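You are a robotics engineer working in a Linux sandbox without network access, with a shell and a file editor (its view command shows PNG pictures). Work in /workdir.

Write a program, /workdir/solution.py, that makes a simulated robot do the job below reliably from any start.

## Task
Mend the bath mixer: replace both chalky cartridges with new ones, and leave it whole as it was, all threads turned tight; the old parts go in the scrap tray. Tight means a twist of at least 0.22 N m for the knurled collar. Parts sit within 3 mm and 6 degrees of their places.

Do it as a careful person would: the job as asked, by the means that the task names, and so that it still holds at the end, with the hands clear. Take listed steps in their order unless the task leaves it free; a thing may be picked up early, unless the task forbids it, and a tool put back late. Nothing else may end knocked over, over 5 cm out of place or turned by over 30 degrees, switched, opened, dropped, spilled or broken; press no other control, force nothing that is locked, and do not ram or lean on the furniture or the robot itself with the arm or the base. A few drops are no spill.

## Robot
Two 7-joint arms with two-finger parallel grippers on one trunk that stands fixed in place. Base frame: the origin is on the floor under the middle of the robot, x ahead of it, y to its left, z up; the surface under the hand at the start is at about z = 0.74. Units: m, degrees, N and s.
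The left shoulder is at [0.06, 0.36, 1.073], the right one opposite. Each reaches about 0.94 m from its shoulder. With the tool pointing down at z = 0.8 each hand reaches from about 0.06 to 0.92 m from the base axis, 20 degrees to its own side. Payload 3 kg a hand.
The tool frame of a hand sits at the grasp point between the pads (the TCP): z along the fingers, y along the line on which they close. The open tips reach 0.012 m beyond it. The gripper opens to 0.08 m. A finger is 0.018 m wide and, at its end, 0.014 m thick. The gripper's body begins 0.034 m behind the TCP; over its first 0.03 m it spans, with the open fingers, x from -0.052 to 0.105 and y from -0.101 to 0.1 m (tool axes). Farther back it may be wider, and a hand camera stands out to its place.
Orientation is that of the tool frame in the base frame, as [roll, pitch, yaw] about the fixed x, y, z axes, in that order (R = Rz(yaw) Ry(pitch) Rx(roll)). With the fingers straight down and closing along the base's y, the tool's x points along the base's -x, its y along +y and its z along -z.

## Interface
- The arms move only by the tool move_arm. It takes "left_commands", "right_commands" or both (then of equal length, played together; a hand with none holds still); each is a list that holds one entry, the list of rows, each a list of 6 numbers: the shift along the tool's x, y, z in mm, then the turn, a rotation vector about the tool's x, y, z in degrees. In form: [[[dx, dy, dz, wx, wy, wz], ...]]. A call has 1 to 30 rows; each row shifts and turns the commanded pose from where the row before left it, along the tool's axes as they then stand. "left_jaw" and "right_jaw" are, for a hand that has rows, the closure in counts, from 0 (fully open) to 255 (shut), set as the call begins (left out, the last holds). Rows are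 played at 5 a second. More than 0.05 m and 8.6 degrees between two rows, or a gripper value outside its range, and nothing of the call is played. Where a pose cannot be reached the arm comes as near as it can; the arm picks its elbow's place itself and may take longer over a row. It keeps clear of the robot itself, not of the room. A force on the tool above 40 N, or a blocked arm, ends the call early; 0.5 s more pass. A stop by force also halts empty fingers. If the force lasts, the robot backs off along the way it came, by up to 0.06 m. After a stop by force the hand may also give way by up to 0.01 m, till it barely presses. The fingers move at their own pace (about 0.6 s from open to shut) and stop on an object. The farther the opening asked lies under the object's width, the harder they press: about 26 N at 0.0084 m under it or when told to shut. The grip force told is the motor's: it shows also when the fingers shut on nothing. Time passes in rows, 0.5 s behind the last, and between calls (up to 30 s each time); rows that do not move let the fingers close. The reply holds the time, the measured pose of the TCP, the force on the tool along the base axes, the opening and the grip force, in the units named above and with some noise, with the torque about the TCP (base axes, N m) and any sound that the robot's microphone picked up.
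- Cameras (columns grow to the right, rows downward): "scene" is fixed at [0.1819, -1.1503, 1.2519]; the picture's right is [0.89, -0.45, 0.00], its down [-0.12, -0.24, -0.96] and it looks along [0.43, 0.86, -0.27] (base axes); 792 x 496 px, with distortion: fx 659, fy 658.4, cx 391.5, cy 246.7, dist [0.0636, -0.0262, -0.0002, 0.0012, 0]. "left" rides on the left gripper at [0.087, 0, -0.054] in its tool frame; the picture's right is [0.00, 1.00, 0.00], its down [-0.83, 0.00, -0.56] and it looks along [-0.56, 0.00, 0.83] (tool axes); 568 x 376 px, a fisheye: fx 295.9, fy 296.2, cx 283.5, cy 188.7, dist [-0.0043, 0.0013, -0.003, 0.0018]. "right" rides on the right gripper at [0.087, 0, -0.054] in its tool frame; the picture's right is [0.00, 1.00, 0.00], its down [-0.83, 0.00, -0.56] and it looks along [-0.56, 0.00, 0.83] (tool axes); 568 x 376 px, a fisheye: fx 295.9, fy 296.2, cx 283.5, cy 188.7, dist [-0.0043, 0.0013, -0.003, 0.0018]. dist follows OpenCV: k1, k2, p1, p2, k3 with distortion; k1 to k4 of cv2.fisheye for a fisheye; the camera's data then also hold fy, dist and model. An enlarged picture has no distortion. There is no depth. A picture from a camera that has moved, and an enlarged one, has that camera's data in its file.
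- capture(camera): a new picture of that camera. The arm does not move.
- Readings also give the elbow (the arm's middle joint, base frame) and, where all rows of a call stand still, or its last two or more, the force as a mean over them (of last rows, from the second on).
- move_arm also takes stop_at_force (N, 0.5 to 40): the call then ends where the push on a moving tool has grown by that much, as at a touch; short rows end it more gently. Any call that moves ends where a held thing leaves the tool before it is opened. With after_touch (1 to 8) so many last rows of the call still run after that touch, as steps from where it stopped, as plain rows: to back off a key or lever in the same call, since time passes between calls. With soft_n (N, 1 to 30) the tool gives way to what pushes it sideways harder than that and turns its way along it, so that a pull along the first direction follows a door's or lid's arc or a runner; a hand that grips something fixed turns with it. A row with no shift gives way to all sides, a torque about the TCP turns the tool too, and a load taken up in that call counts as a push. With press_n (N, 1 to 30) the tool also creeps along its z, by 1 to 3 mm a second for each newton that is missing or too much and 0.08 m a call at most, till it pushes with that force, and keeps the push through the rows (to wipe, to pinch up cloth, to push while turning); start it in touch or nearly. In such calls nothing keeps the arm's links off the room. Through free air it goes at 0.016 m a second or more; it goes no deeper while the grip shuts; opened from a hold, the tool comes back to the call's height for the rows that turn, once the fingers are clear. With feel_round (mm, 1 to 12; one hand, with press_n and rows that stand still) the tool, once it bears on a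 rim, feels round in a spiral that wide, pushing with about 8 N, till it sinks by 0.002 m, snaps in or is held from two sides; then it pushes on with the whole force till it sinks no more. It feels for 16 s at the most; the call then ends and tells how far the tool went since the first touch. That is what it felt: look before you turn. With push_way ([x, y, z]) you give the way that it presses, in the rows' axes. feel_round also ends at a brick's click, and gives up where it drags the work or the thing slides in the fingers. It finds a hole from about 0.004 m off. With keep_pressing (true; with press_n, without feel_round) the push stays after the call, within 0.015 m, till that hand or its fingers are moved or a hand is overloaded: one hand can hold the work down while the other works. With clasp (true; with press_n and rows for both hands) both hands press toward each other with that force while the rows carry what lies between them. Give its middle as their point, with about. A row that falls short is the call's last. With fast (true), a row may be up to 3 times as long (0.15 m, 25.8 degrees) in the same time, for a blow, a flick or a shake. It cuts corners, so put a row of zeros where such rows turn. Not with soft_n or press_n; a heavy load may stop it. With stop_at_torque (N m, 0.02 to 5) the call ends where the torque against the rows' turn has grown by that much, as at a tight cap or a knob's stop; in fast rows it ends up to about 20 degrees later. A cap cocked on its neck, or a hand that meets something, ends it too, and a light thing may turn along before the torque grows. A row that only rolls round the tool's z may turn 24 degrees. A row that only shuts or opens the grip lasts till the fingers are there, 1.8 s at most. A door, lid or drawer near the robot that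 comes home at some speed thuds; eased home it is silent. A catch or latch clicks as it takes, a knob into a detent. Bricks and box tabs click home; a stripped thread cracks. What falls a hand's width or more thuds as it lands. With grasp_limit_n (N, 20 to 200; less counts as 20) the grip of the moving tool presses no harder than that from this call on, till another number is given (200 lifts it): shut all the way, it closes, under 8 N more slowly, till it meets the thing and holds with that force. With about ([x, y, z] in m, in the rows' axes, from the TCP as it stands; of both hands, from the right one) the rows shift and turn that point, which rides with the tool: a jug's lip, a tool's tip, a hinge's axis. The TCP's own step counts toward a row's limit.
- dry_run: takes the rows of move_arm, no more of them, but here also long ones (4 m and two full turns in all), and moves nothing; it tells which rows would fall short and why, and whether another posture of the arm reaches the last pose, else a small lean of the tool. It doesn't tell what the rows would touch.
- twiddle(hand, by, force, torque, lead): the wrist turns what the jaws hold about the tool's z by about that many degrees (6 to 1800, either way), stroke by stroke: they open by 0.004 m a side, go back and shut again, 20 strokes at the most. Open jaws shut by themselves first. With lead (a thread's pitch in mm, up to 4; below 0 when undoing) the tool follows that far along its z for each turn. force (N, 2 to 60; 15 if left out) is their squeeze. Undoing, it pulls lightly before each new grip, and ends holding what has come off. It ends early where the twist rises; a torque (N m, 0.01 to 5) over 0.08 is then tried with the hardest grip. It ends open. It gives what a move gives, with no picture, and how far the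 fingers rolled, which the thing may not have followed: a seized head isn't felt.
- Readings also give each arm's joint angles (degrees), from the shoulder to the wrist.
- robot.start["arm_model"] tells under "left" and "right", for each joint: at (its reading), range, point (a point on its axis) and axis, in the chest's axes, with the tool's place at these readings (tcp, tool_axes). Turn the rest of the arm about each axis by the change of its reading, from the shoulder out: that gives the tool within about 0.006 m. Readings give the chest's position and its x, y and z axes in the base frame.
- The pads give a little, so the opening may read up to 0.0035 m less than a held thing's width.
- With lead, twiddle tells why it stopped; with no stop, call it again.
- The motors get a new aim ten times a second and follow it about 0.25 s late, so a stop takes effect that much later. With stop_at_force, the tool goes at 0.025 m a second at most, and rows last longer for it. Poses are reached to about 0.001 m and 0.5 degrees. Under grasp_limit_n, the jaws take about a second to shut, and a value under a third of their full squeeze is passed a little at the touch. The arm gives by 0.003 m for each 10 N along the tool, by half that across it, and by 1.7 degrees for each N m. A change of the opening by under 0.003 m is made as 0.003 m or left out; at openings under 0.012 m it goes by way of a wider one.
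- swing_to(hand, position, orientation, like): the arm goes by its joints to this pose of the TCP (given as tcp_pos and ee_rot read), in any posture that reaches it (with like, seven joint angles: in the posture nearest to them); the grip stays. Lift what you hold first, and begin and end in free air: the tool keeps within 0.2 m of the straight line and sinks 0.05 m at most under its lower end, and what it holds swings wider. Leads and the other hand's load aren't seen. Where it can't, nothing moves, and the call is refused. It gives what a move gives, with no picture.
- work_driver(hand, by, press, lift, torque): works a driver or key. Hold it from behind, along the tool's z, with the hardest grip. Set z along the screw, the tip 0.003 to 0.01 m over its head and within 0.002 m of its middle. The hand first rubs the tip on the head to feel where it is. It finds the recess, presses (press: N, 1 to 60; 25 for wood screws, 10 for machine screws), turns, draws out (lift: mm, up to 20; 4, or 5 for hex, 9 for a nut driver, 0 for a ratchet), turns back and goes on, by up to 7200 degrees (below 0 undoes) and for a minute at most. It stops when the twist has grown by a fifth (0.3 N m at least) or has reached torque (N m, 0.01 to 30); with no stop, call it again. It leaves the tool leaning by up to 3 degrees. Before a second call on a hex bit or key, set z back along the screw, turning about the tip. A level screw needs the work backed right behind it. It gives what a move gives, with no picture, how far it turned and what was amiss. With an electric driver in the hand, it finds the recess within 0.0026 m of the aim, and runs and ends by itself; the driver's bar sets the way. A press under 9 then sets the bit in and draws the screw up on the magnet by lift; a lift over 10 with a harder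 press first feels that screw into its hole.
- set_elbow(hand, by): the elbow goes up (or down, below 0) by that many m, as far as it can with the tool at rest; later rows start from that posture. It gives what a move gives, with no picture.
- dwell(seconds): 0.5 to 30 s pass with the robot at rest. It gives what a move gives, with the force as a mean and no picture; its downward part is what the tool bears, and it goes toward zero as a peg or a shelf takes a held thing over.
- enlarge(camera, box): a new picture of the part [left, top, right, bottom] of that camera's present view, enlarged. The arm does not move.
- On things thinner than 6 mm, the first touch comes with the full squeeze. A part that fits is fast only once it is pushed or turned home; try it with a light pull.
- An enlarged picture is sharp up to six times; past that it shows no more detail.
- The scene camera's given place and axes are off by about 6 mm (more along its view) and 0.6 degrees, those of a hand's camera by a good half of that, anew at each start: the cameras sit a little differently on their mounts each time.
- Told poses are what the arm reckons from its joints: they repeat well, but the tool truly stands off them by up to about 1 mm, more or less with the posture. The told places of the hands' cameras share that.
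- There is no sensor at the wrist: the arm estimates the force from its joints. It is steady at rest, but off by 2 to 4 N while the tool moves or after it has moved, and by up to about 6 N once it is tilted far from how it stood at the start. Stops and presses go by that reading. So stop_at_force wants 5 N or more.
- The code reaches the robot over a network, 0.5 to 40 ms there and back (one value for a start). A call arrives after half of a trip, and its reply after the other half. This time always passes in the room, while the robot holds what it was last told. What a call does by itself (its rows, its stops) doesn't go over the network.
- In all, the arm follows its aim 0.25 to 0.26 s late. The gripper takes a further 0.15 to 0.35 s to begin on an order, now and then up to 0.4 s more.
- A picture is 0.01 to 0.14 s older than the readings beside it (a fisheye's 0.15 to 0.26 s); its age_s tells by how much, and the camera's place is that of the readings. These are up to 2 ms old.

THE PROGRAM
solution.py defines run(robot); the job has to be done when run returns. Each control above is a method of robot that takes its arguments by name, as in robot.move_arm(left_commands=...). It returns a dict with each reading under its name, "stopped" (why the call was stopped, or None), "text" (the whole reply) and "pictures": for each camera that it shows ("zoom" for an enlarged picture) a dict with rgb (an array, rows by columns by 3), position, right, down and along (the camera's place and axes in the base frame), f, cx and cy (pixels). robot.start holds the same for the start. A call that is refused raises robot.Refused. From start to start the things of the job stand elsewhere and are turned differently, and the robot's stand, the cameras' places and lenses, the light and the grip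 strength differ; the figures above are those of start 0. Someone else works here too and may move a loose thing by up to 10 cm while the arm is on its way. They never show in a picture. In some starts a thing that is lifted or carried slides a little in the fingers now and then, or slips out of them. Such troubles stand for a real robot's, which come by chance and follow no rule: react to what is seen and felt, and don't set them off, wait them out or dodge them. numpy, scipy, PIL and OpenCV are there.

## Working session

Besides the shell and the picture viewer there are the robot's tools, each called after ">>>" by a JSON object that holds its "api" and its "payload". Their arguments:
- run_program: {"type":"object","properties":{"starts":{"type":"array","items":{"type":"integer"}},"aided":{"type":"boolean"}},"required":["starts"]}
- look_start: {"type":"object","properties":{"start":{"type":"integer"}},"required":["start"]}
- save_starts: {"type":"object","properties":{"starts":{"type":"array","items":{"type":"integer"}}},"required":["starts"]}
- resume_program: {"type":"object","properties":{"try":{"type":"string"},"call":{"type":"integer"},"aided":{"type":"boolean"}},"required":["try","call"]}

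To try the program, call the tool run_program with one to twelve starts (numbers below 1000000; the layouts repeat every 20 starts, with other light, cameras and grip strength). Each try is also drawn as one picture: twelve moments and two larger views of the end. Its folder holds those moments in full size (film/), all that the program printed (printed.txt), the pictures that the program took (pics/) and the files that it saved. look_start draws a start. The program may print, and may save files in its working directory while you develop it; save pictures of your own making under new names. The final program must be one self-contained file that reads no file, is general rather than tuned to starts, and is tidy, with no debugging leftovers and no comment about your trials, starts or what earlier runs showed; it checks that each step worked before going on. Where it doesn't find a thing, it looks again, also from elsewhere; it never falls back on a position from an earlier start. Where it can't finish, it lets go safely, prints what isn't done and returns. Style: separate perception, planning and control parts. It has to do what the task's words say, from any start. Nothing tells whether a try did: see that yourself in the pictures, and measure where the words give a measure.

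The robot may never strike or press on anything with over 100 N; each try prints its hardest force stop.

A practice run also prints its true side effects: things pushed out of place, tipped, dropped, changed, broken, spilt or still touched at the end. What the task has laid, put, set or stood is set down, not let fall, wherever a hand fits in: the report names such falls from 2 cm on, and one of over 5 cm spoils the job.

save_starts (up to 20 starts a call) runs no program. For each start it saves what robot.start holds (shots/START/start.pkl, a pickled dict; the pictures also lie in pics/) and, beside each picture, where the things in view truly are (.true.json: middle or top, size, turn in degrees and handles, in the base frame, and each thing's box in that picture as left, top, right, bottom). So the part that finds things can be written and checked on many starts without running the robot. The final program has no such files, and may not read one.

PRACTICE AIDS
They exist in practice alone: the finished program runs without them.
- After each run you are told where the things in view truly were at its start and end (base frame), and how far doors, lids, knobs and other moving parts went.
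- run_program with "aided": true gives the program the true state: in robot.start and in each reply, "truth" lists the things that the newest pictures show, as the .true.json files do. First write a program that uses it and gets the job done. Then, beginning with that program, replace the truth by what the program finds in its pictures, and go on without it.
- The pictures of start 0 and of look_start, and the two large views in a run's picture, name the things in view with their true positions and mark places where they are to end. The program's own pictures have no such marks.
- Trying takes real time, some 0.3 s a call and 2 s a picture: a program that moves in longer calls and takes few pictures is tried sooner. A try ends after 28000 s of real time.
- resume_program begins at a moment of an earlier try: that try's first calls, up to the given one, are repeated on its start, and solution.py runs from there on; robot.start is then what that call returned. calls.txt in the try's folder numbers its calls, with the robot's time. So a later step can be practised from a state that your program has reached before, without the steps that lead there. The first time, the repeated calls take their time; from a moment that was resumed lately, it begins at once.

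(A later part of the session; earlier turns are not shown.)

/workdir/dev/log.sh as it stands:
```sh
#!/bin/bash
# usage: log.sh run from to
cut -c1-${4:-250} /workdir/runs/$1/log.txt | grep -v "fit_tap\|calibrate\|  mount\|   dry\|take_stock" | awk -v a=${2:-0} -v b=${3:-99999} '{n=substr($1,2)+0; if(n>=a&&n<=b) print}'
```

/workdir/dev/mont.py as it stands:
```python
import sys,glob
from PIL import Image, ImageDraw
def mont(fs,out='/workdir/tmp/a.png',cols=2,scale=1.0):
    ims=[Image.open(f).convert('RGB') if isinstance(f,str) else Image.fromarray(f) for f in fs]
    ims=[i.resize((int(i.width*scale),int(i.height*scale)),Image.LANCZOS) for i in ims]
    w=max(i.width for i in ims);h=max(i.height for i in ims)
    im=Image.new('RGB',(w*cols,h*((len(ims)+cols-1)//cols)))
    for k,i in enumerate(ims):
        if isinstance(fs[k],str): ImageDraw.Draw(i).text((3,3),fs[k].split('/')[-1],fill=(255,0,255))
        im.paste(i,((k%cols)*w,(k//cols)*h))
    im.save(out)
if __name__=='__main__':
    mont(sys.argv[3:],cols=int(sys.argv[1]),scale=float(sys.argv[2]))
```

View /workdir/runs/034_start43/film.png

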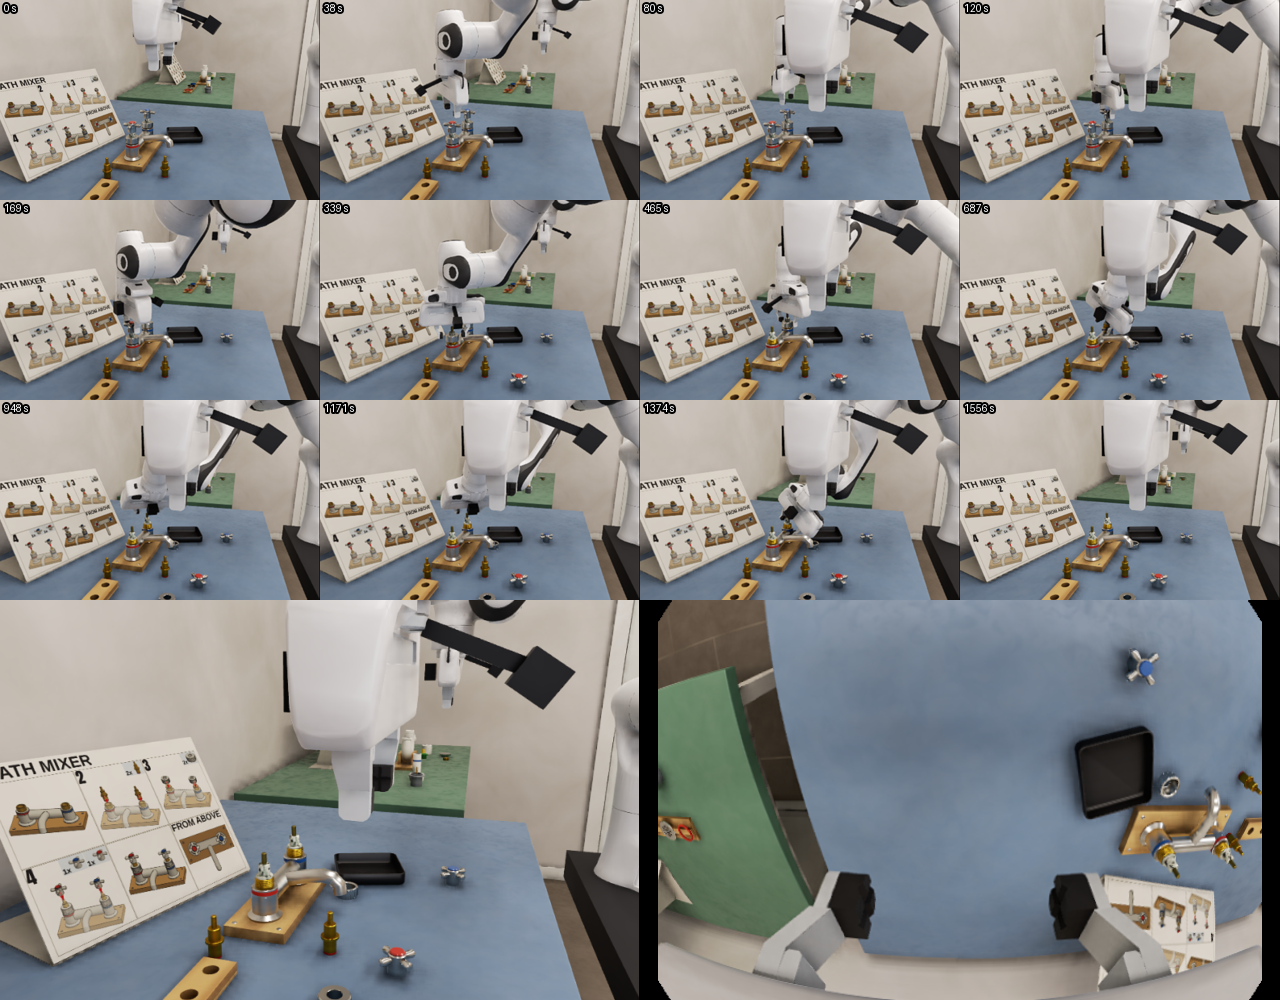

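```bash
cd /workdir && dev/log.sh 034_start43 228 400 230 | head -90
```

```text
[228 t581]   fit75 check_grip cold collar sup 0.44 [ 0.68   -0.1063  0.8759] tilt 1.8 yaw -45 moved [-0.7  0.3 -1. ] err [ 0.1 -0.5 -0.6] 0.8s
[228 t581]   fit76 check_grip cold collar sup 0.73 [ 0.6816 -0.106   0.8769] tilt 3.9 yaw -45 moved [-1.2  0.2 -0.1] err [ 1.1 -0.3  0.4] 1.6s
[230 t581] DROP cold collar [ 0.6816 -0.106   0.8769]
[231 t585]    move_arm right {'right_jaw': 114} p [0.6661, -0.1067, 0.8963] [-178.5, -0.7, 3.4] F [0.1, 0.4, 0.8] T [0.1, -0.06, -0.01] w 0.0444 g 0.1  ['heard: thud']
[232 t587] PRINT Trying again, as the cold collar slipped out.
[232 t587] find_again ['cold collar']
[240 t599]   fit78 check_on_tap cold collar sup 0.16 [ 0.6806 -0.1054  0.821 ] tilt 0.4 yaw -0 moved [-0.   0.  -6.8] err [ 0.6 -0.4 -1.5] 0.5s
[240 t599]   fit79 check_on_tap cold collar sup 0.51 [ 0.6826 -0.1102  0.8032] tilt 44.7 yaw 7 moved [  2.   -4.8 -24.6] err  1.9s
[240 t599] plan ['cold collar']
[241 t599]    -> right [ 0.6765 -0.0988  0.8189] yaw -61 lean 30 0.013000000000000001 0.064 None
[241 t599] pick ['cold collar']
[244 t605]   fit81 check_on_tap cold collar sup 0.48 [ 0.6806 -0.106   0.791 ] tilt 0.1 yaw 7 moved [  0.1   0.1 -12.3] err  0.5s
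[244 t605]   fit82 check_on_tap cold collar sup 0.70 [ 0.6779 -0.1009  0.7937] tilt 0.6 yaw 7 moved [-2.6  5.2 -9.5] err  2.1s
[246 t614]    move_arm right {'stop_at_force': 9} p [0.6754, -0.0961, 0.8123] [179.6, 29.7, 118.4] F [-1.4, -0.3, 1.1] T [0.29, -0.11, 0.0] w 0.0638 g 0.1  []
[249 t629]    twiddle right {'by': -360, 'force': 40, 'lead': -2.0, 'torque': 1.5} p [0.6761, -0.098, 0.8167] [-177.3, 29.6, 128.1] F [-0.5, 0.3, 1.1] T [0.14, -0.02, -0.21] w 0.0635 g 0.1 STOP ['fingers rolled: -5.0', 'strokes: 2
[249 t629] regrip ['right', 'cold tap']
[251 t632]    move_arm right {} p [0.6914, -0.1005, 0.8267] [-155.2, 21.9, 177.6] F [-1.0, -0.1, 1.6] T [0.28, -0.16, -0.01] w 0.0635 g 0.1 STOP ['stopped in row 5 (right hand): the force on the tool passed its limit at 56 N (the 
[252 t632]   fit84 check_on_tap cold collar sup 0.24 [ 0.6805 -0.1062  0.7903] tilt 0.8 yaw 7 moved [-0.  -0.1 -3.4] err  0.5s
[252 t632]   fit85 check_on_tap cold collar sup 0.55 [ 0.6769 -0.1058  0.7918] tilt 0.8 yaw 7 moved [-3.6  0.3 -1.9] err  1.9s
[254 t638]    move_arm right {} p [0.6881, -0.1009, 0.8255] [-157.9, 24.8, 174.9] F [-1.4, 0.3, 0.9] T [0.34, -0.28, -0.22] w 0.0664 g 0.6 STOP ['stopped in row 2 (right hand): the force on the tool passed its limit at 51 N (the r
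[257 t641]    move_arm right {} p [0.686, -0.1025, 0.8254] [-159.0, 27.1, 173.2] F [-2.7, 1.8, 0.8] T [0.02, -0.43, -0.05] w 0.0664 g 0.3 STOP ['stopped in row 2 (right hand): the force on the tool passed its limit at 48 N (the re
[259 t662]    twiddle right {'by': -360, 'force': 40, 'lead': -2.0, 'torque': 1.5} p [0.702, -0.0944, 0.8386] [-147.7, 1.2, -137.5] F [-1.4, 1.2, 1.7] T [0.03, -0.13, 0.07] w 0.0 g 16.1 STOP ['fingers rolled: -25.0', 'strokes: 1',
[259 t662] regrip ['right', 'cold tap']
[261 t664]   fit87 check_on_tap cold collar sup 0.57 [ 0.6804 -0.1064  0.7918] tilt 1.6 yaw 7 moved [-0.2 -0.3  0. ] err  0.5s
[262 t667]    move_arm right {} p [0.6924, -0.0965, 0.8386] [-149.0, 5.3, -138.9] F [-1.3, 0.2, 0.7] T [0.16, -0.17, -0.04] w 0.0644 g 0.0 STOP ['stopped in row 5 (right hand): the force on the tool passed its limit at 48 N (the r
[264 t670]    move_arm right {} p [0.6892, -0.0976, 0.8357] [-150.1, 8.5, -139.6] F [-0.6, 0.3, 3.7] T [0.35, -0.1, 0.03] w 0.0597 g 0.1 STOP ['stopped in row 3 (right hand): the force on the tool passed its limit at 51 N (the rea
[267 t673]    move_arm right {'right_jaw': 255} p [0.6846, -0.0956, 0.8321] [-151.8, 10.1, -139.8] F [-1.8, -0.4, 4.9] T [0.27, 0.16, 0.04] w 0.0441 g 0.3 STOP ['stopped in row 1 (right hand): the force on the tool passed its limi
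[268 t687]    twiddle right {'by': -360, 'force': 40, 'lead': -2.0, 'torque': 1.5} p [0.689, -0.0831, 0.8299] [-152.4, -3.6, -115.0] F [-0.7, 1.6, 1.8] T [0.15, -0.02, -0.08] w 0.0449 g 0.0 STOP ['stopped: the force on the tool pa
[268 t687] regrip ['right', 'cold tap']
[270 t689]   fit89 check_on_tap cold collar sup 0.46 [ 0.6811 -0.1051  0.7917] tilt 0.6 yaw 7 moved [ 0.   0.  -0.5] err  0.5s
[270 t689]   fit90 check_on_tap cold collar sup 0.53 [ 0.6801 -0.1063  0.7939] tilt 5.8 yaw 7 moved [-1.  -1.2  1.6] err  2.0s
[273 t696]    move_arm right {} p [0.68, -0.1023, 0.8258] [-151.4, -3.7, -114.6] F [-2.9, -0.8, 3.9] T [0.13, -0.26, -0.25] w 0.0638 g 0.1 STOP ['stopped in row 2 (right hand): the force on the tool passed its limit at 45 N (the r
[277 t706]    twiddle right {'by': -360, 'force': 40, 'lead': -2.0, 'torque': 1.5} p [0.6745, -0.0988, 0.8228] [-152.0, -4.2, -114.3] F [-3.3, -0.3, 1.6] T [0.13, -0.32, -0.15] w 0.0423 g 31.2 STOP ['fingers rolled: 0.0', 'strokes
[277 t706] regrip ['right', 'cold tap']
[279 t708]   fit92 check_on_tap cold collar sup 0.46 [ 0.6813 -0.1052  0.7918] tilt 0.1 yaw 7 moved [ 0.1  0.  -2.1] err  0.5s
[279 t708]   fit93 check_on_tap cold collar sup 0.64 [ 0.6782 -0.108   0.7939] tilt 0.7 yaw 7 moved [-3.  -2.8 -0. ] err  2.0s
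[283 t716]    move_arm right {} p [0.6794, -0.1016, 0.8239] [-149.8, -4.0, -113.7] F [-1.3, 1.6, 2.8] T [-0.21, -0.03, -0.06] w 0.0644 g 0.0 STOP ['stopped in row 2 (right hand): the force on the tool passed its limit at 46 N (the
[286 t725]    twiddle right {'by': -360, 'force': 40, 'lead': -2.0, 'torque': 1.5} p [0.6744, -0.099, 0.8218] [-150.2, -4.4, -113.4] F [-0.3, 2.4, 1.2] T [-0.05, -0.13, -0.13] w 0.0438 g 31.1 STOP ['fingers rolled: 0.0', 'strokes:
[286 t725] regrip ['right', 'cold tap']
[288 t727]   fit95 check_on_tap cold collar sup 0.46 [ 0.6813 -0.1056  0.7919] tilt 0.4 yaw 7 moved [ 0.2  0.  -2.2] err  0.5s
[288 t727]   fit96 check_on_tap cold collar sup 0.41 [ 0.6766 -0.1099  0.7949] tilt 3.1 yaw 7 moved [-4.6 -4.3  0.9] err  2.0s
[291 t734]    move_arm right {} p [0.68, -0.0994, 0.8222] [-147.7, -4.1, -113.1] F [-6.2, 1.1, 3.8] T [0.0, -0.28, -0.07] w 0.0638 g 0.0 STOP ['stopped in row 2 (right hand): the force on the tool passed its limit at 45 N (the rea
[295 t744]    twiddle right {'by': -360, 'force': 40, 'lead': -2.0, 'torque': 1.5} p [0.6751, -0.0972, 0.8209] [-148.7, -4.1, -112.3] F [-2.0, 2.1, 0.4] T [0.38, -0.21, 0.06] w 0.0447 g 30.8 STOP ['fingers rolled: 0.0', 'strokes: 
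[295 t744] regrip ['right', 'cold tap']
[297 t746]   fit98 check_on_tap cold collar sup 0.47 [ 0.6815 -0.1051  0.7916] tilt 0.2 yaw 7 moved [ 0. -0.  0.] err  0.5s
[297 t746]   fit99 check_on_tap cold collar sup 0.38 [ 0.6812 -0.1064  0.7938] tilt 19.6 yaw 6 moved [-0.3 -1.4  2.2] err  2.0s
[300 t753]    move_arm right {} p [0.6803, -0.0994, 0.8222] [-146.9, -3.8, -111.9] F [-4.5, 0.6, 5.5] T [0.06, -0.09, 0.09] w 0.0638 g 0.1 STOP ['stopped in row 2 (right hand): the force on the tool passed its limit at 44 N (the r
[304 t763]    twiddle right {'by': -360, 'force': 40, 'lead': -2.0, 'torque': 1.5} p [0.6745, -0.097, 0.8192] [-147.1, -4.5, -111.1] F [-1.1, 1.3, -2.1] T [0.06, -0.3, 0.25] w 0.0458 g 31.5 STOP ['fingers rolled: 0.0', 'strokes: 0
[304 t763] regrip ['right', 'cold tap']
[306 t765]   fit101 check_on_tap cold collar sup 0.44 [ 0.6815 -0.1051  0.7918] tilt 0.3 yaw 7 moved [-0.  -0.1  0. ] err  0.5s
[306 t765]   fit102 check_on_tap cold collar sup 0.35 [ 0.6803 -0.1069  0.7942] tilt 18.4 yaw 6 moved [-1.2 -1.9  2.4] err  2.1s
[309 t772]    move_arm right {} p [0.6794, -0.1004, 0.8207] [-144.5, -4.7, -110.8] F [-5.3, -2.2, 5.3] T [-0.24, -0.16, -0.08] w 0.0638 g 0.3 STOP ['stopped in row 2 (right hand): the force on the tool passed its limit at 41 N (th
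[312 t775]    move_arm right {'right_jaw': 255} p [0.6761, -0.0985, 0.819] [-145.0, -5.5, -110.1] F [-3.6, 1.6, 2.5] T [0.1, -0.32, -0.05] w 0.056 g 0.3 STOP ['stopped in row 1 (right hand): the force on the tool passed its limit 
[313 t784]    twiddle right {'by': -360, 'force': 40, 'lead': -2.0, 'torque': 1.5} p [0.6743, -0.0974, 0.819] [-146.3, -5.8, -109.4] F [-0.1, 1.0, 1.7] T [0.2, -0.1, 0.07] w 0.0467 g 31.0 STOP ['fingers rolled: 0.0', 'strokes: 0',
[313 t784] regrip ['right', 'cold tap']
[315 t786]   fit104 check_on_tap cold collar sup 0.45 [ 0.6818 -0.1052  0.7917] tilt 0.3 yaw 7 moved [ 0.1 -0.1  0.1] err  0.5s
[315 t786]   fit105 check_on_tap cold collar sup 0.43 [ 0.6813 -0.1061  0.7927] tilt 7.1 yaw 7 moved [-0.3 -1.1  1.1] err  2.0s
[319 t794]    move_arm right {} p [0.6798, -0.0995, 0.8203] [-144.2, -5.7, -108.9] F [-7.2, 0.2, 6.1] T [-0.12, -0.16, -0.15] w 0.0638 g 0.7 STOP ['stopped in row 2 (right hand): the force on the tool passed its limit at 46 N (the
[321 t796]    move_arm right {'right_jaw': 255} p [0.6737, -0.0975, 0.8188] [-144.9, -6.3, -108.4] F [-3.3, 1.1, 2.4] T [0.05, -0.08, -0.5] w 0.0484 g 3.7 STOP ['stopped in row 1 (right hand): the force on the tool passed its limi
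[322 t805]    twiddle right {'by': -360, 'force': 40, 'lead': -2.0, 'torque': 1.5} p [0.6742, -0.097, 0.818] [-145.0, -6.5, -108.3] F [-0.6, 1.0, 1.2] T [0.05, -0.06, -0.07] w 0.0473 g 30.9 STOP ['fingers rolled: 0.0', 'strokes: 0
[322 t805] regrip ['right', 'cold tap']
[324 t807]   fit107 check_on_tap cold collar sup 0.44 [ 0.6813 -0.1051  0.7917] tilt 0.2 yaw 7 moved [ 0.1 -0.2  0.1] err  0.5s
[324 t807]   fit108 check_on_tap cold collar sup 0.25 [ 0.6867 -0.1048  0.7975] tilt 29.7 yaw 8 moved [5.5 0.2 5.9] err  1.9s
[329 t815]    move_arm right {} p [0.6797, -0.1003, 0.8194] [-143.4, -6.4, -108.0] F [-5.7, -0.1, 5.9] T [0.04, -0.01, -0.05] w 0.0647 g 1.1 STOP ['stopped in row 2 (right hand): the force on the tool passed its limit at 46 N (the
[331 t824]    twiddle right {'by': -360, 'force': 40, 'lead': -2.0, 'torque': 1.5} p [0.674, -0.0972, 0.8174] [-144.6, -7.3, -107.6] F [-1.6, -1.7, -2.2] T [0.33, -0.5, -0.1] w 0.0478 g 31.3 STOP ['fingers rolled: 0.0', 'strokes: 
[331 t824] regrip ['right', 'cold tap']
[333 t826]   fit110 check_on_tap cold collar sup 0.00 [ 0.6816 -0.1052  0.7894] tilt 0.0 yaw 7 moved [ 0.   0.  -2.2] err  0.5s
[333 t826]   fit111 check_on_tap cold collar sup 0.35 [ 0.6803 -0.1068  0.7935] tilt 14.5 yaw 6 moved [-1.3 -1.6  1.8] err  1.9s
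[337 t833]    move_arm right {} p [0.6793, -0.0993, 0.8189] [-142.8, -7.2, -107.4] F [-5.0, 1.3, 3.0] T [-0.01, 0.05, -0.12] w 0.0641 g 0.5 STOP ['stopped in row 2 (right hand): the force on the tool passed its limit at 41 N (the 
[339 t835]    move_arm right {'right_jaw': 255} p [0.6775, -0.0982, 0.8182] [-143.1, -7.1, -106.8] F [-3.1, 1.4, 2.2] T [0.09, -0.01, -0.11] w 0.06 g 0.0 STOP ['stopped in row 1 (right hand): the force on the tool passed its limit
[340 t837] PRINT Trying again, as the cold collar does not come off.
[340 t837] plan ['cold collar']
[341 t837]    -> right [ 0.6816 -0.1053  0.8122] yaw 90 lean 0 0.013000000000000001 0.064 None
[341 t837] pick ['cold collar']
[345 t843]   fit113 check_on_tap cold collar sup 0.00 [ 0.6811 -0.1052  0.7881] tilt 0.0 yaw 7 moved [ 0.  0. -3.] err  0.6s
[345 t843]   fit114 check_on_tap cold collar sup 0.48 [ 0.6815 -0.1076  0.7942] tilt 4.8 yaw 7 moved [ 0.5 -2.5  3.1] err  2.3s
[347 t851]    move_arm right {'stop_at_force': 9} p [0.6822, -0.1084, 0.8306] [-180.0, 0.0, -90.0] F [-0.4, 0.3, 0.6] T [-0.07, -0.09, 0.07] w 0.0641 g 0.1 STOP ['stopped in row 11 (right hand): force']
[347 t851] PRINT Trying again, as the right hand met something.
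[347 t851] plan ['cold collar']
[348 t851]    -> right [ 0.6814 -0.1087  0.8147] yaw -75 lean 0 0.013000000000000001 0.064 None
[348 t851] pick ['cold collar']
[352 t859]   fit116 check_on_tap cold collar sup 0.52 [ 0.6811 -0.1048  0.791 ] tilt 2.2 yaw 7 moved [ 0.1  0.3 -3.2] err  0.6s
[352 t859]   fit117 check_on_tap cold collar sup 0.78 [ 0.6794 -0.102   0.7954] tilt 0.1 yaw 7 moved [-1.7  3.2  1.2] err  2.3s
[354 t867]    move_arm right {'stop_at_force': 9} p [0.679, -0.1018, 0.8305] [-180.0, -0.1, 105.4] F [-0.1, 0.5, 2.2] T [-0.05, -0.04, -0.04] w 0.0641 g 0.0 STOP ['stopped in row 11 (right hand): force']
[354 t867] PRINT Trying again, as the right hand met something.
[354 t867] plan ['cold collar']
[355 t867]    -> right [ 0.6794 -0.102   0.8159] yaw 60 lean 0 0.013000000000000001 0.064 None
[355 t867] pick ['cold collar']
[359 t875]   fit119 check_on_tap cold collar sup 0.00 [ 0.6814 -0.1051  0.788 ] tilt 0.0 yaw 7 moved [ 0.   0.  -7.5] err  0.6s
[359 t875]   fit120 check_on_tap cold collar sup 0.49 [ 0.6802 -0.1072  0.7958] tilt 6.1 yaw 7 moved [-1.2 -2.2  0.3] err  2.4s
```

```bash
cd /workdir && dev/log.sh 034_start46 425 650 200 | grep -v "   lost" | head -90
```

```text
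[433 t826] release ['right', 'cold collar', 'cold tap']
[437 t830]   fit115 check_on_tap cold collar sup 0.73 [ 0.6794 -0.0556  0.8198] tilt 0.4 yaw 120 moved [-0.3 -0.1  0.2] err [-0.5 -0.6 -2.7] 0.7s
[437 t830] plan ['hot collar']
[440 t840]    -> left [0.47   0.1096 0.7555] yaw 45 lean 0 0.013000000000000001 0.064 None
[440 t840] pick ['hot collar']
[444 t846]   fit116 check hot handle sup 0.62 [0.4797 0.1803 0.7392] tilt 0.2 yaw -45 moved [-0.   0.1 -0.8] err [-0.2 -1.7 -1.3] 1.3s
[446 t850]   fit117 check hot collar sup 0.76 [0.4703 0.1082 0.7595] tilt 179.9 yaw 180 moved [ 0.3 -1.4  0.5] err  1.1s
[448 t855]    move_arm left {'stop_at_force': 9} p [0.4698, 0.1083, 0.7669] [-180.0, 0.0, -135.0] F [0.0, -1.7, 0.0] T [0.03, -0.07, -0.01] w 0.064 g 0.0 STOP ['stopped in row 12 (left hand): force']
[448 t855] PRINT Trying again, as the left hand met something.
[448 t855] plan ['hot collar']
[449 t855]    -> left [0.4703 0.1082 0.7555] yaw -60 lean 0 0.013000000000000001 0.064 None
[449 t855] pick ['hot collar']
[454 t865]   fit118 recognise hot collar sup 0.40 [0.4703 0.1092 0.7402] tilt 0.2 yaw 0 moved [-0.7  2.6  0.2] err  0.6s
[454 t865]   fit119 recognise hot collar sup 0.70 [0.47   0.1093 0.7595] tilt 179.9 yaw 180 moved [-1.   2.7  0.5] err  2.0s
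[455 t865]   fit120 recognise hot handle sup 0.24 [0.426  0.1511 0.7409] tilt 0.3 yaw 51 moved [2.3 0.2 0.9] err  0.9s
[455 t865]   fit121 recognise hot handle sup 0.25 [0.4064 0.1602 0.7498] tilt 58.2 yaw 38 moved [-4.3  3.5 -0.9] err  2.7s
[456 t865]   fit122 recognise hot handle sup 0.17 [0.6767 0.1208 0.7599] tilt 0.0 yaw 85 moved [  9.4 -22.5  -0.1] err  0.8s
[456 t865]   fit123 recognise hot handle sup 0.14 [0.6736 0.1217 0.7933] tilt 178.1 yaw -157 moved [  6.3 -21.6   0.3] err  2.6s
[456 t865]   fit124 recognise hot handle sup 0.21 [0.6742 0.1137 0.7701] tilt 114.5 yaw -153 moved [  5.3 -14.4   0.1] err  5.0s
[458 t882]   fit125 check hot collar sup 0.74 [0.4704 0.1091 0.7594] tilt 179.9 yaw 180 moved [ 0.4 -0.2  0.4] err  1.0s
[460 t888]    move_arm left {'stop_at_force': 9} p [0.4703, 0.1096, 0.7558] [179.9, -0.2, 119.9] F [0.5, 0.2, 0.8] T [-0.11, 0.02, 0.05] w 0.064 g 0.3  []
[463 t892]   fit126 check_grip hot collar sup 0.67 [0.4703 0.1092 0.7799] tilt 179.9 yaw 180 moved [-0.4 -0.3  0.7] err [-0.7 -0.8  0.4] 1.0s
[463 t892] hand_over ['left', 'hot collar', 'right']
[470 t899]   fit127 check_grip hot collar sup 0.67 [0.4499 0.0026 0.8841] tilt 90.0 yaw -180 moved [-0.3 -0.3 -0.4] err [-1.1  0.1  0.1] 1.0s
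[473 t909]    move_arm right {'stop_at_force': 9} p [0.4503, -0.0171, 0.8841] [90.0, -45.1, 179.9] F [0.2, -4.8, -0.1] T [-0.44, 0.09, -0.21] w 0.0627 g 0.0  []
[478 t916]   fit128 check_grip hot collar sup 0.64 [0.4496 0.0021 0.8849] tilt 90.3 yaw -179 moved [-0.5 -0.9  0.7] err [-1.3 -1.4  0.9] 0.9s
[482 t927] fit_on ['right', 'hot collar', 'hot tap']
[485 t932]   fit129 check_grip hot collar sup 0.70 [0.6784 0.0929 0.88  ] tilt 0.1 yaw -150 moved [-0.2 -0.3  0.7] err [-1.6 -1.1  1.5] 0.6s
[488 t936]   fit131 check_grip hot collar sup 0.68 [0.6796 0.0944 0.8363] tilt 0.2 yaw -150 moved [ 0.2 -0.3 -0.1] err [-1.3 -0.6  0.8] 0.7s
[499 t950] release ['right', 'hot collar', 'hot tap']
[503 t954]   fit134 check_on_tap hot collar sup 0.73 [0.6796 0.0935 0.8187] tilt 0.6 yaw -150 moved [-0.3 -0.   0.3] err [-0.3 -1.5  1.2] 0.7s
[503 t954] find_again ['hot handle']
[510 t967]   fit135 recognise hot handle sup 0.19 [0.428  0.1477 0.739 ] tilt 0.2 yaw 45 moved [ 4.  -2.4 -1. ] err [ 6.  -6.2 -3.5] 1.0s
[510 t967]   fit136 recognise hot handle sup 0.25 [0.4103 0.1611 0.7489] tilt 57.3 yaw 24 moved [-2.2  2.7 -1.8] err [-0.2 -0.8 -1.2] 2.8s
[511 t967]   fit137 recognise hot handle sup 0.17 [ 0.6734 -0.2559  0.7439] tilt 0.0 yaw 31 moved [-23.  -10.4  -0.1] err  0.4s
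[511 t967]   fit138 recognise hot handle sup 0.21 [ 0.6826 -0.2758  0.7777] tilt 153.5 yaw -97 moved [-18.5 -25.1   0.1] err  0.8s
[511 t967]   fit139 recognise hot handle sup 0.30 [ 0.6679 -0.2863  0.7551] tilt 67.6 yaw 142 moved [-23.8 -26.4   1.8] err  1.8s
[516 t978]   fit140 recognise hot handle sup 0.25 [0.4271 0.1492 0.7395] tilt 0.2 yaw 45 moved [ 1.6 -3.6 -0.5] err [ 5.2 -4.8 -3. ] 1.1s
[516 t978]   fit141 recognise hot handle sup 0.32 [0.4271 0.1512 0.7702] tilt 176.9 yaw 135 moved [ 1.6 -1.6 -2.8] err [ 4.8 -2.  -5.2] 3.0s
[521 t988]   fit142 recognise hot handle sup 0.21 [0.4269 0.1495 0.7389] tilt 0.1 yaw 52 moved [ 1.  -2.3 -1.1] err [ 4.9 -4.5 -3.6] 0.9s
[521 t988]   fit143 recognise hot handle sup 0.27 [0.4094 0.1581 0.7507] tilt 58.4 yaw 38 moved [-3.5  0.5  0. ] err [ 0.2 -1.8  0.4] 2.6s
[527 t998]   fit144 recognise hot handle sup 0.26 [0.4264 0.1486 0.7402] tilt 0.1 yaw 30 moved [ 1.7 -7.   0.2] err [ 4.5 -5.4 -2.3] 0.9s
[527 t998]   fit145 recognise hot handle sup 0.24 [0.4111 0.1625 0.75  ] tilt 58.1 yaw 27 moved [-2.2 -1.4 -0.7] err [ 0.4  0.2 -0.3] 2.6s
[533 t1011]   fit146 recognise hot handle sup 0.23 [0.4274 0.1482 0.7399] tilt 0.1 yaw 52 moved [ 3.1  0.3 -0.1] err [ 5.3 -5.8 -2.6] 1.0s
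[533 t1011]   fit147 recognise hot handle sup 0.33 [0.4263 0.1542 0.7729] tilt 156.1 yaw 48 moved [ 2.8 -0.6 -0.7] err [ 5.  -6.4 -1.2] 2.8s
[539 t1021]   fit148 recognise hot handle sup 0.20 [0.4307 0.1461 0.7396] tilt 0.4 yaw 59 moved [ 9.1 -1.7 -0.4] err  1.0s
[539 t1021]   fit149 recognise hot handle sup 0.31 [0.4064 0.1551 0.7489] tilt 58.7 yaw 50 moved [-1.3  4.3 -1.8] err [-2.  -2.7 -1.5] 2.9s
[550 t1039]   fit150 recognise hot handle sup 0.27 [0.4287 0.148  0.7402] tilt 0.1 yaw 22 moved [  5.  -12.1   0.2] err [ 6.6 -6.  -2.3] 0.5s
[550 t1039]   fit151 recognise hot handle sup 0.29 [0.4049 0.1601 0.7504] tilt 57.3 yaw 39 moved [-5.9 -5.8 -0.3] err [-4.5  0.5  0.3] 1.2s
[551 t1039]   fit152 recognise hot handle sup 0.21 [0.6575 0.3012 0.7579] tilt 0.1 yaw 59 moved [-16.3 -24.1  -0.1] err  0.4s
[551 t1039]   fit153 recognise hot handle sup 0.18 [0.6595 0.314  0.7683] tilt 57.8 yaw 3 moved [ -7.3 -23.5  -0.4] err  1.0s
[551 t1039]   fit154 recognise hot handle sup 0.30 [0.6869 0.3114 0.7708] tilt 115.4 yaw -66 moved [ -2.2 -13.8   0.7] err  1.9s
[558 t1053]   fit155 recognise hot handle sup 0.14 [ 0.646  -0.0697  0.76  ] tilt 0.1 yaw 1 moved [14.8 16.1  0. ] err  0.4s
[558 t1053]   fit156 recognise hot handle sup 0.25 [ 0.6409 -0.0565  0.7935] tilt 153.0 yaw 72 moved [13.2 23.2 -0.1] err  1.0s
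[558 t1053]   fit157 recognise hot handle sup 0.27 [ 0.6507 -0.0712  0.7489] tilt 45.0 yaw -41 moved [18.3  3.   0.1] err  2.0s
[565 t1064]   fit158 recognise hot handle sup 0.21 [0.6433 0.0943 0.7602] tilt 0.0 yaw 29 moved [ 11.4 -24.3   0.2] err  0.4s
[565 t1064]   fit159 recognise hot handle sup 0.21 [0.6455 0.097  0.7932] tilt 155.7 yaw 81 moved [ 18.4 -26.8  -0.4] err  1.0s
[565 t1064]   fit160 recognise hot handle sup 0.28 [0.6504 0.101  0.7523] tilt 66.8 yaw 164 moved [17.  -2.5 -0.9] err  1.8s
[572 t1076]   fit161 recognise hot handle sup 0.20 [0.428  0.1482 0.7395] tilt 0.1 yaw 60 moved [ 4.5 -0.8 -0.5] err [ 6.  -5.7 -3. ] 1.1s
[572 t1076]   fit162 recognise hot handle sup 0.26 [0.4077 0.1575 0.7501] tilt 59.5 yaw 42 moved [-2.9  2.7 -0.6] err [-1.4 -2.3 -0.5] 2.9s
[579 t1088]   fit163 recognise hot handle sup 0.23 [0.4267 0.1477 0.7399] tilt 0.1 yaw 15 moved [  3.5 -14.1  -0.1] err [ 4.7 -6.3 -2.6] 0.6s
[579 t1088]   fit164 recognise hot handle sup 0.31 [0.4067 0.1601 0.7505] tilt 54.6 yaw 35 moved [-3.6 -7.4 -0.2] err [-3.1  0.4  1.1] 1.6s
[580 t1088]   fit165 recognise hot handle sup 0.13 [0.6603 0.1224 0.7599] tilt 0.0 yaw 65 moved [ 17.7 -10.   -0.1] err  0.5s
[580 t1088]   fit166 recognise hot handle sup 0.24 [0.6534 0.1169 0.7706] tilt 60.8 yaw 40 moved [ 23.6 -21.2  -0.1] err  1.5s
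[580 t1088]   fit167 recognise hot handle sup 0.57 [0.6668 0.1302 0.7745] tilt 131.4 yaw 26 moved [ 23.  -13.7   0.5] err  2.9s
[581 t1088]   fit168 recognise hot handle sup 0.22 [0.6677 0.2667 0.74  ] tilt 0.0 yaw 54 moved [26.7 -4.1  0. ] err  0.4s
[581 t1088]   fit169 recognise hot handle sup 0.22 [0.6557 0.2531 0.7738] tilt 156.1 yaw -180 moved [ 19.3 -12.5   0.2] err  0.9s
[581 t1088]   fit170 recognise hot handle sup 0.29 [0.6818 0.2532 0.7708] tilt 113.7 yaw -78 moved [ 25.9 -14.5   0.7] err  2.1s
[582 t1088]   fit171 recognise hot handle sup 0.20 [0.666  0.2914 0.7577] tilt 0.0 yaw 67 moved [-24.3 -28.6  -0.3] err  0.4s
[582 t1088]   fit172 recognise hot handle sup 0.21 [0.6536 0.3172 0.7686] tilt 55.2 yaw 68 moved [-22.9   0.1  -0.1] err  0.9s
[582 t1088]   fit173 recognise hot handle sup 0.32 [0.6804 0.3064 0.7743] tilt 139.3 yaw -42 moved [-21.3 -16.1   0.2] err  1.6s
[595 t1124]   fit174 recognise hot handle sup 0.15 [0.6826 0.301  0.7397] tilt 0.1 yaw 66 moved [18.9 21.9 -0.3] err  0.5s
[595 t1124]   fit175 recognise hot handle sup 0.26 [0.6839 0.2962 0.7731] tilt 178.3 yaw -143 moved [20.1 17.1  0.1] err [-6.2  5.8  7.7] 1.2s
[595 t1124]   fit176 recognise hot handle sup 0.23 [0.6878 0.2926 0.77  ] tilt 112.2 yaw -70 moved [ 8.8 13.4 -0.1] err  2.6s
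[600 t1132]   fit177 recognise hot handle sup 0.11 [0.6583 0.1195 0.7599] tilt 0.0 yaw 35 moved [24.4 15.6 -0.1] err  0.7s
[600 t1132]   fit178 recognise hot handle sup 0.16 [0.6494 0.1369 0.7706] tilt 58.7 yaw 1 moved [22.5 20.7 -0.1] err  2.5s
[600 t1132]   fit179 recognise hot handle sup 0.21 [0.6696 0.1311 0.7542] tilt 70.1 yaw -86 moved [21.8 21.   1. ] err  4.8s
[601 t1132]   fit180 recognise hot handle sup 0.15 [0.6888 0.2623 0.758 ] tilt 0.0 yaw -0 moved [22.6 -6.1 -0. ] err  0.7s
[601 t1132]   fit181 recognise hot handle sup 0.33 [0.6892 0.2844 0.7915] tilt 150.3 yaw 36 moved [22.2  9.2 -0.1] err  2.0s
[601 t1132]   fit182 recognise hot handle sup 0.40 [0.6654 0.2458 0.7682] tilt 106.2 yaw 106 moved [ 14.4 -22.5  -1.9] err  4.0s
[602 t1132]   fit183 recognise hot handle sup 0.08 [ 0.6523 -0.0528  0.7599] tilt 0.0 yaw 15 moved [17.7 20.7 -0.1] err  0.9s
[602 t1132]   fit184 recognise hot handle sup 0.18 [ 0.6373 -0.0489  0.7706] tilt 59.9 yaw 52 moved [16.5 21.7 -0.1] err  2.6s
[602 t1132]   fit185 recognise hot handle sup 0.20 [ 0.6482 -0.0764  0.7524] tilt 71.1 yaw 131 moved [21.2 10.3 -0.8] err  5.4s
[603 t1132]   fit186 recognise hot handle sup 0.20 [ 0.7254 -0.2275  0.7441] tilt 0.5 yaw 15 moved [-0.6 10.8  0.1] err  0.8s
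[603 t1132]   fit187 recognise hot handle sup 0.19 [ 0.7289 -0.2303  0.7776] tilt 155.7 yaw 48 moved [ 3.7  1.1 -0. ] err  2.2s
[603 t1132]   fit188 recognise hot handle sup 0.28 [ 0.7161 -0.2502  0.7689] tilt 112.2 yaw 146 moved [ 2.5 -2.9 -1.1] err  4.7s
[608 t1170]   fit189 recognise hot handle sup 0.19 [ 0.6489 -0.0754  0.76  ] tilt 0.0 yaw 45 moved [16.3  9.4 -0. ] err  0.4s
[608 t1170]   fit190 recognise hot handle sup 0.34 [ 0.6465 -0.1148  0.7703] tilt 51.9 yaw 145 moved [ 15.4 -15.9  -0.4] err  1.1s
[608 t1170]   fit191 recognise hot handle sup 0.47 [ 0.6321 -0.064   0.7711] tilt 107.3 yaw 105 moved [14.9 20.8  1. ] err  1.8s
[609 t1170]   fit192 recognise hot handle sup 0.23 [ 0.7215 -0.33    0.744 ] tilt 0.0 yaw 22 moved [ 6.8 10.8  0. ] err  0.6s
```

```bash
cd /workdir && r=runs/034_start46; python3 dev/mont.py 3 1.0 $r/fit116.jpg $r/fit121.jpg $r/fit136.jpg $r/fit143.jpg $r/fit145.jpg $r/fit149.jpg; cat dev/off.py; cat /tmp/t3.py
```

```text
"""offline replay helpers: job=load(run,call) gives a job restored from the nearest earlier state; pictures come from pics/."""
import json,pickle,glob,runpy,os,numpy as np,cv2,types,sys
src=''.join(open(f).read() for f in sorted(glob.glob('/workdir/src/*.py')))
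S=types.ModuleType('S'); sys.modules['S']=S; exec(compile(src,'S','exec'),S.__dict__)
np.set_printoptions(precision=4,suppress=True,linewidth=170)
import functools
@functools.cache
def _index(run):
    calls=[int(l.split()[0]) for l in open(f'/workdir/runs/{run}/calls.txt') if l.split()[-1] in('capture','enlarge')]
    fs=sorted((f for f in glob.glob(f'/workdir/runs/{run}/pics/*.json') if 'true' not in f and not os.path.basename(f).startswith('000')),key=lambda f:int(os.path.basename(f).split('_')[0]))
    assert len(fs)==len(calls),(len(fs),len(calls))
    return dict(zip(calls,fs))
def pic(run,call):
    f=_index(run)[call]; d=json.load(open(f)); d['rgb']=cv2.imread(f[:-4]+'png')[...,::-1].copy(); return d
class R:
    class Refused(Exception): pass
def load(run,call):
    fs=[f for f in sorted(glob.glob(f'/workdir/runs/{run}/state*.pkl')) if int(f[-8:-4])<=call]
    d=pickle.load(open(fs[-1],'rb')); r=R(); r.start=d['start']; job=S.Job(r); w=job.world
    for h,(m,t) in zip(job.hands,d['cams']): h.camera.mount,h.camera.table_tone=m,t
    get=lambda i: None if i is None else job.hands[i=='right'] if isinstance(i,str) else w.things[i]
    for t,(l,lost,rs,i) in zip(w.things,d['things']): t.local,t.lost,t.rested,t.holder=l,lost,rs,get(i)
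    for t,(a,b,i) in zip(w.taps,d['taps']): t.handle_turn,t.tight,t.new=a,b,get(i)
    w.mixer,w.leaflet=d['mixer'],d['leaflet']
    return job
def stage(job,side,run,call,wide=None,width=0.08):
    """puts the hand where it was for that zoom picture (needs the wide picture's call for the pose), and makes close() return it"""
    h=job.hands[side=='right']; v=S.View(pic(run,call),h.camera.mount)
    cam=S.View(pic(run,wide)).told if wide else None
    if cam is not None: h.place=cam@S.inverse(h.camera.in_tool)
    else: h.place=S.pose([0,0,3])
    h.width=width; h.camera.close=lambda *a: v
    return h,v
def draw(view,body,blockers,name):
    im=view.rgb.copy(); o=S.Outline(view,body,blockers,spacing=5)
    for u in o.pixels: cv2.circle(im,(int(round(u[0]*16)),int(round(u[1]*16))),10,(0,255,0),-1,cv2.LINE_AA,4)
    cv2.imwrite(name,im[...,::-1])
import sys,time; sys.path.insert(0,'/workdir/dev')
from off import *
run='029_start4'
fs=[]
for call in (282,286,646,650,1599,1603):
    job=load(run,275); h,v=stage(job,'right',run,call)
    tap=job.world.taps[1]; t=time.time()
    ok=job.sight.check_on_tap(h,tap.old,tap)
    print(call,ok,tap.old.place[:3,3],tap.old.tilt,S.heading(tap.old.place[:3,2]),S.Outline(v,tap.old.body,job.sight.blockers(h,[tap.old])).support(),time.time()-t)
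    draw(v,tap.old.body,job.sight.blockers(h,[tap.old]),f'/workdir/tmp/o{call}.jpg')
```

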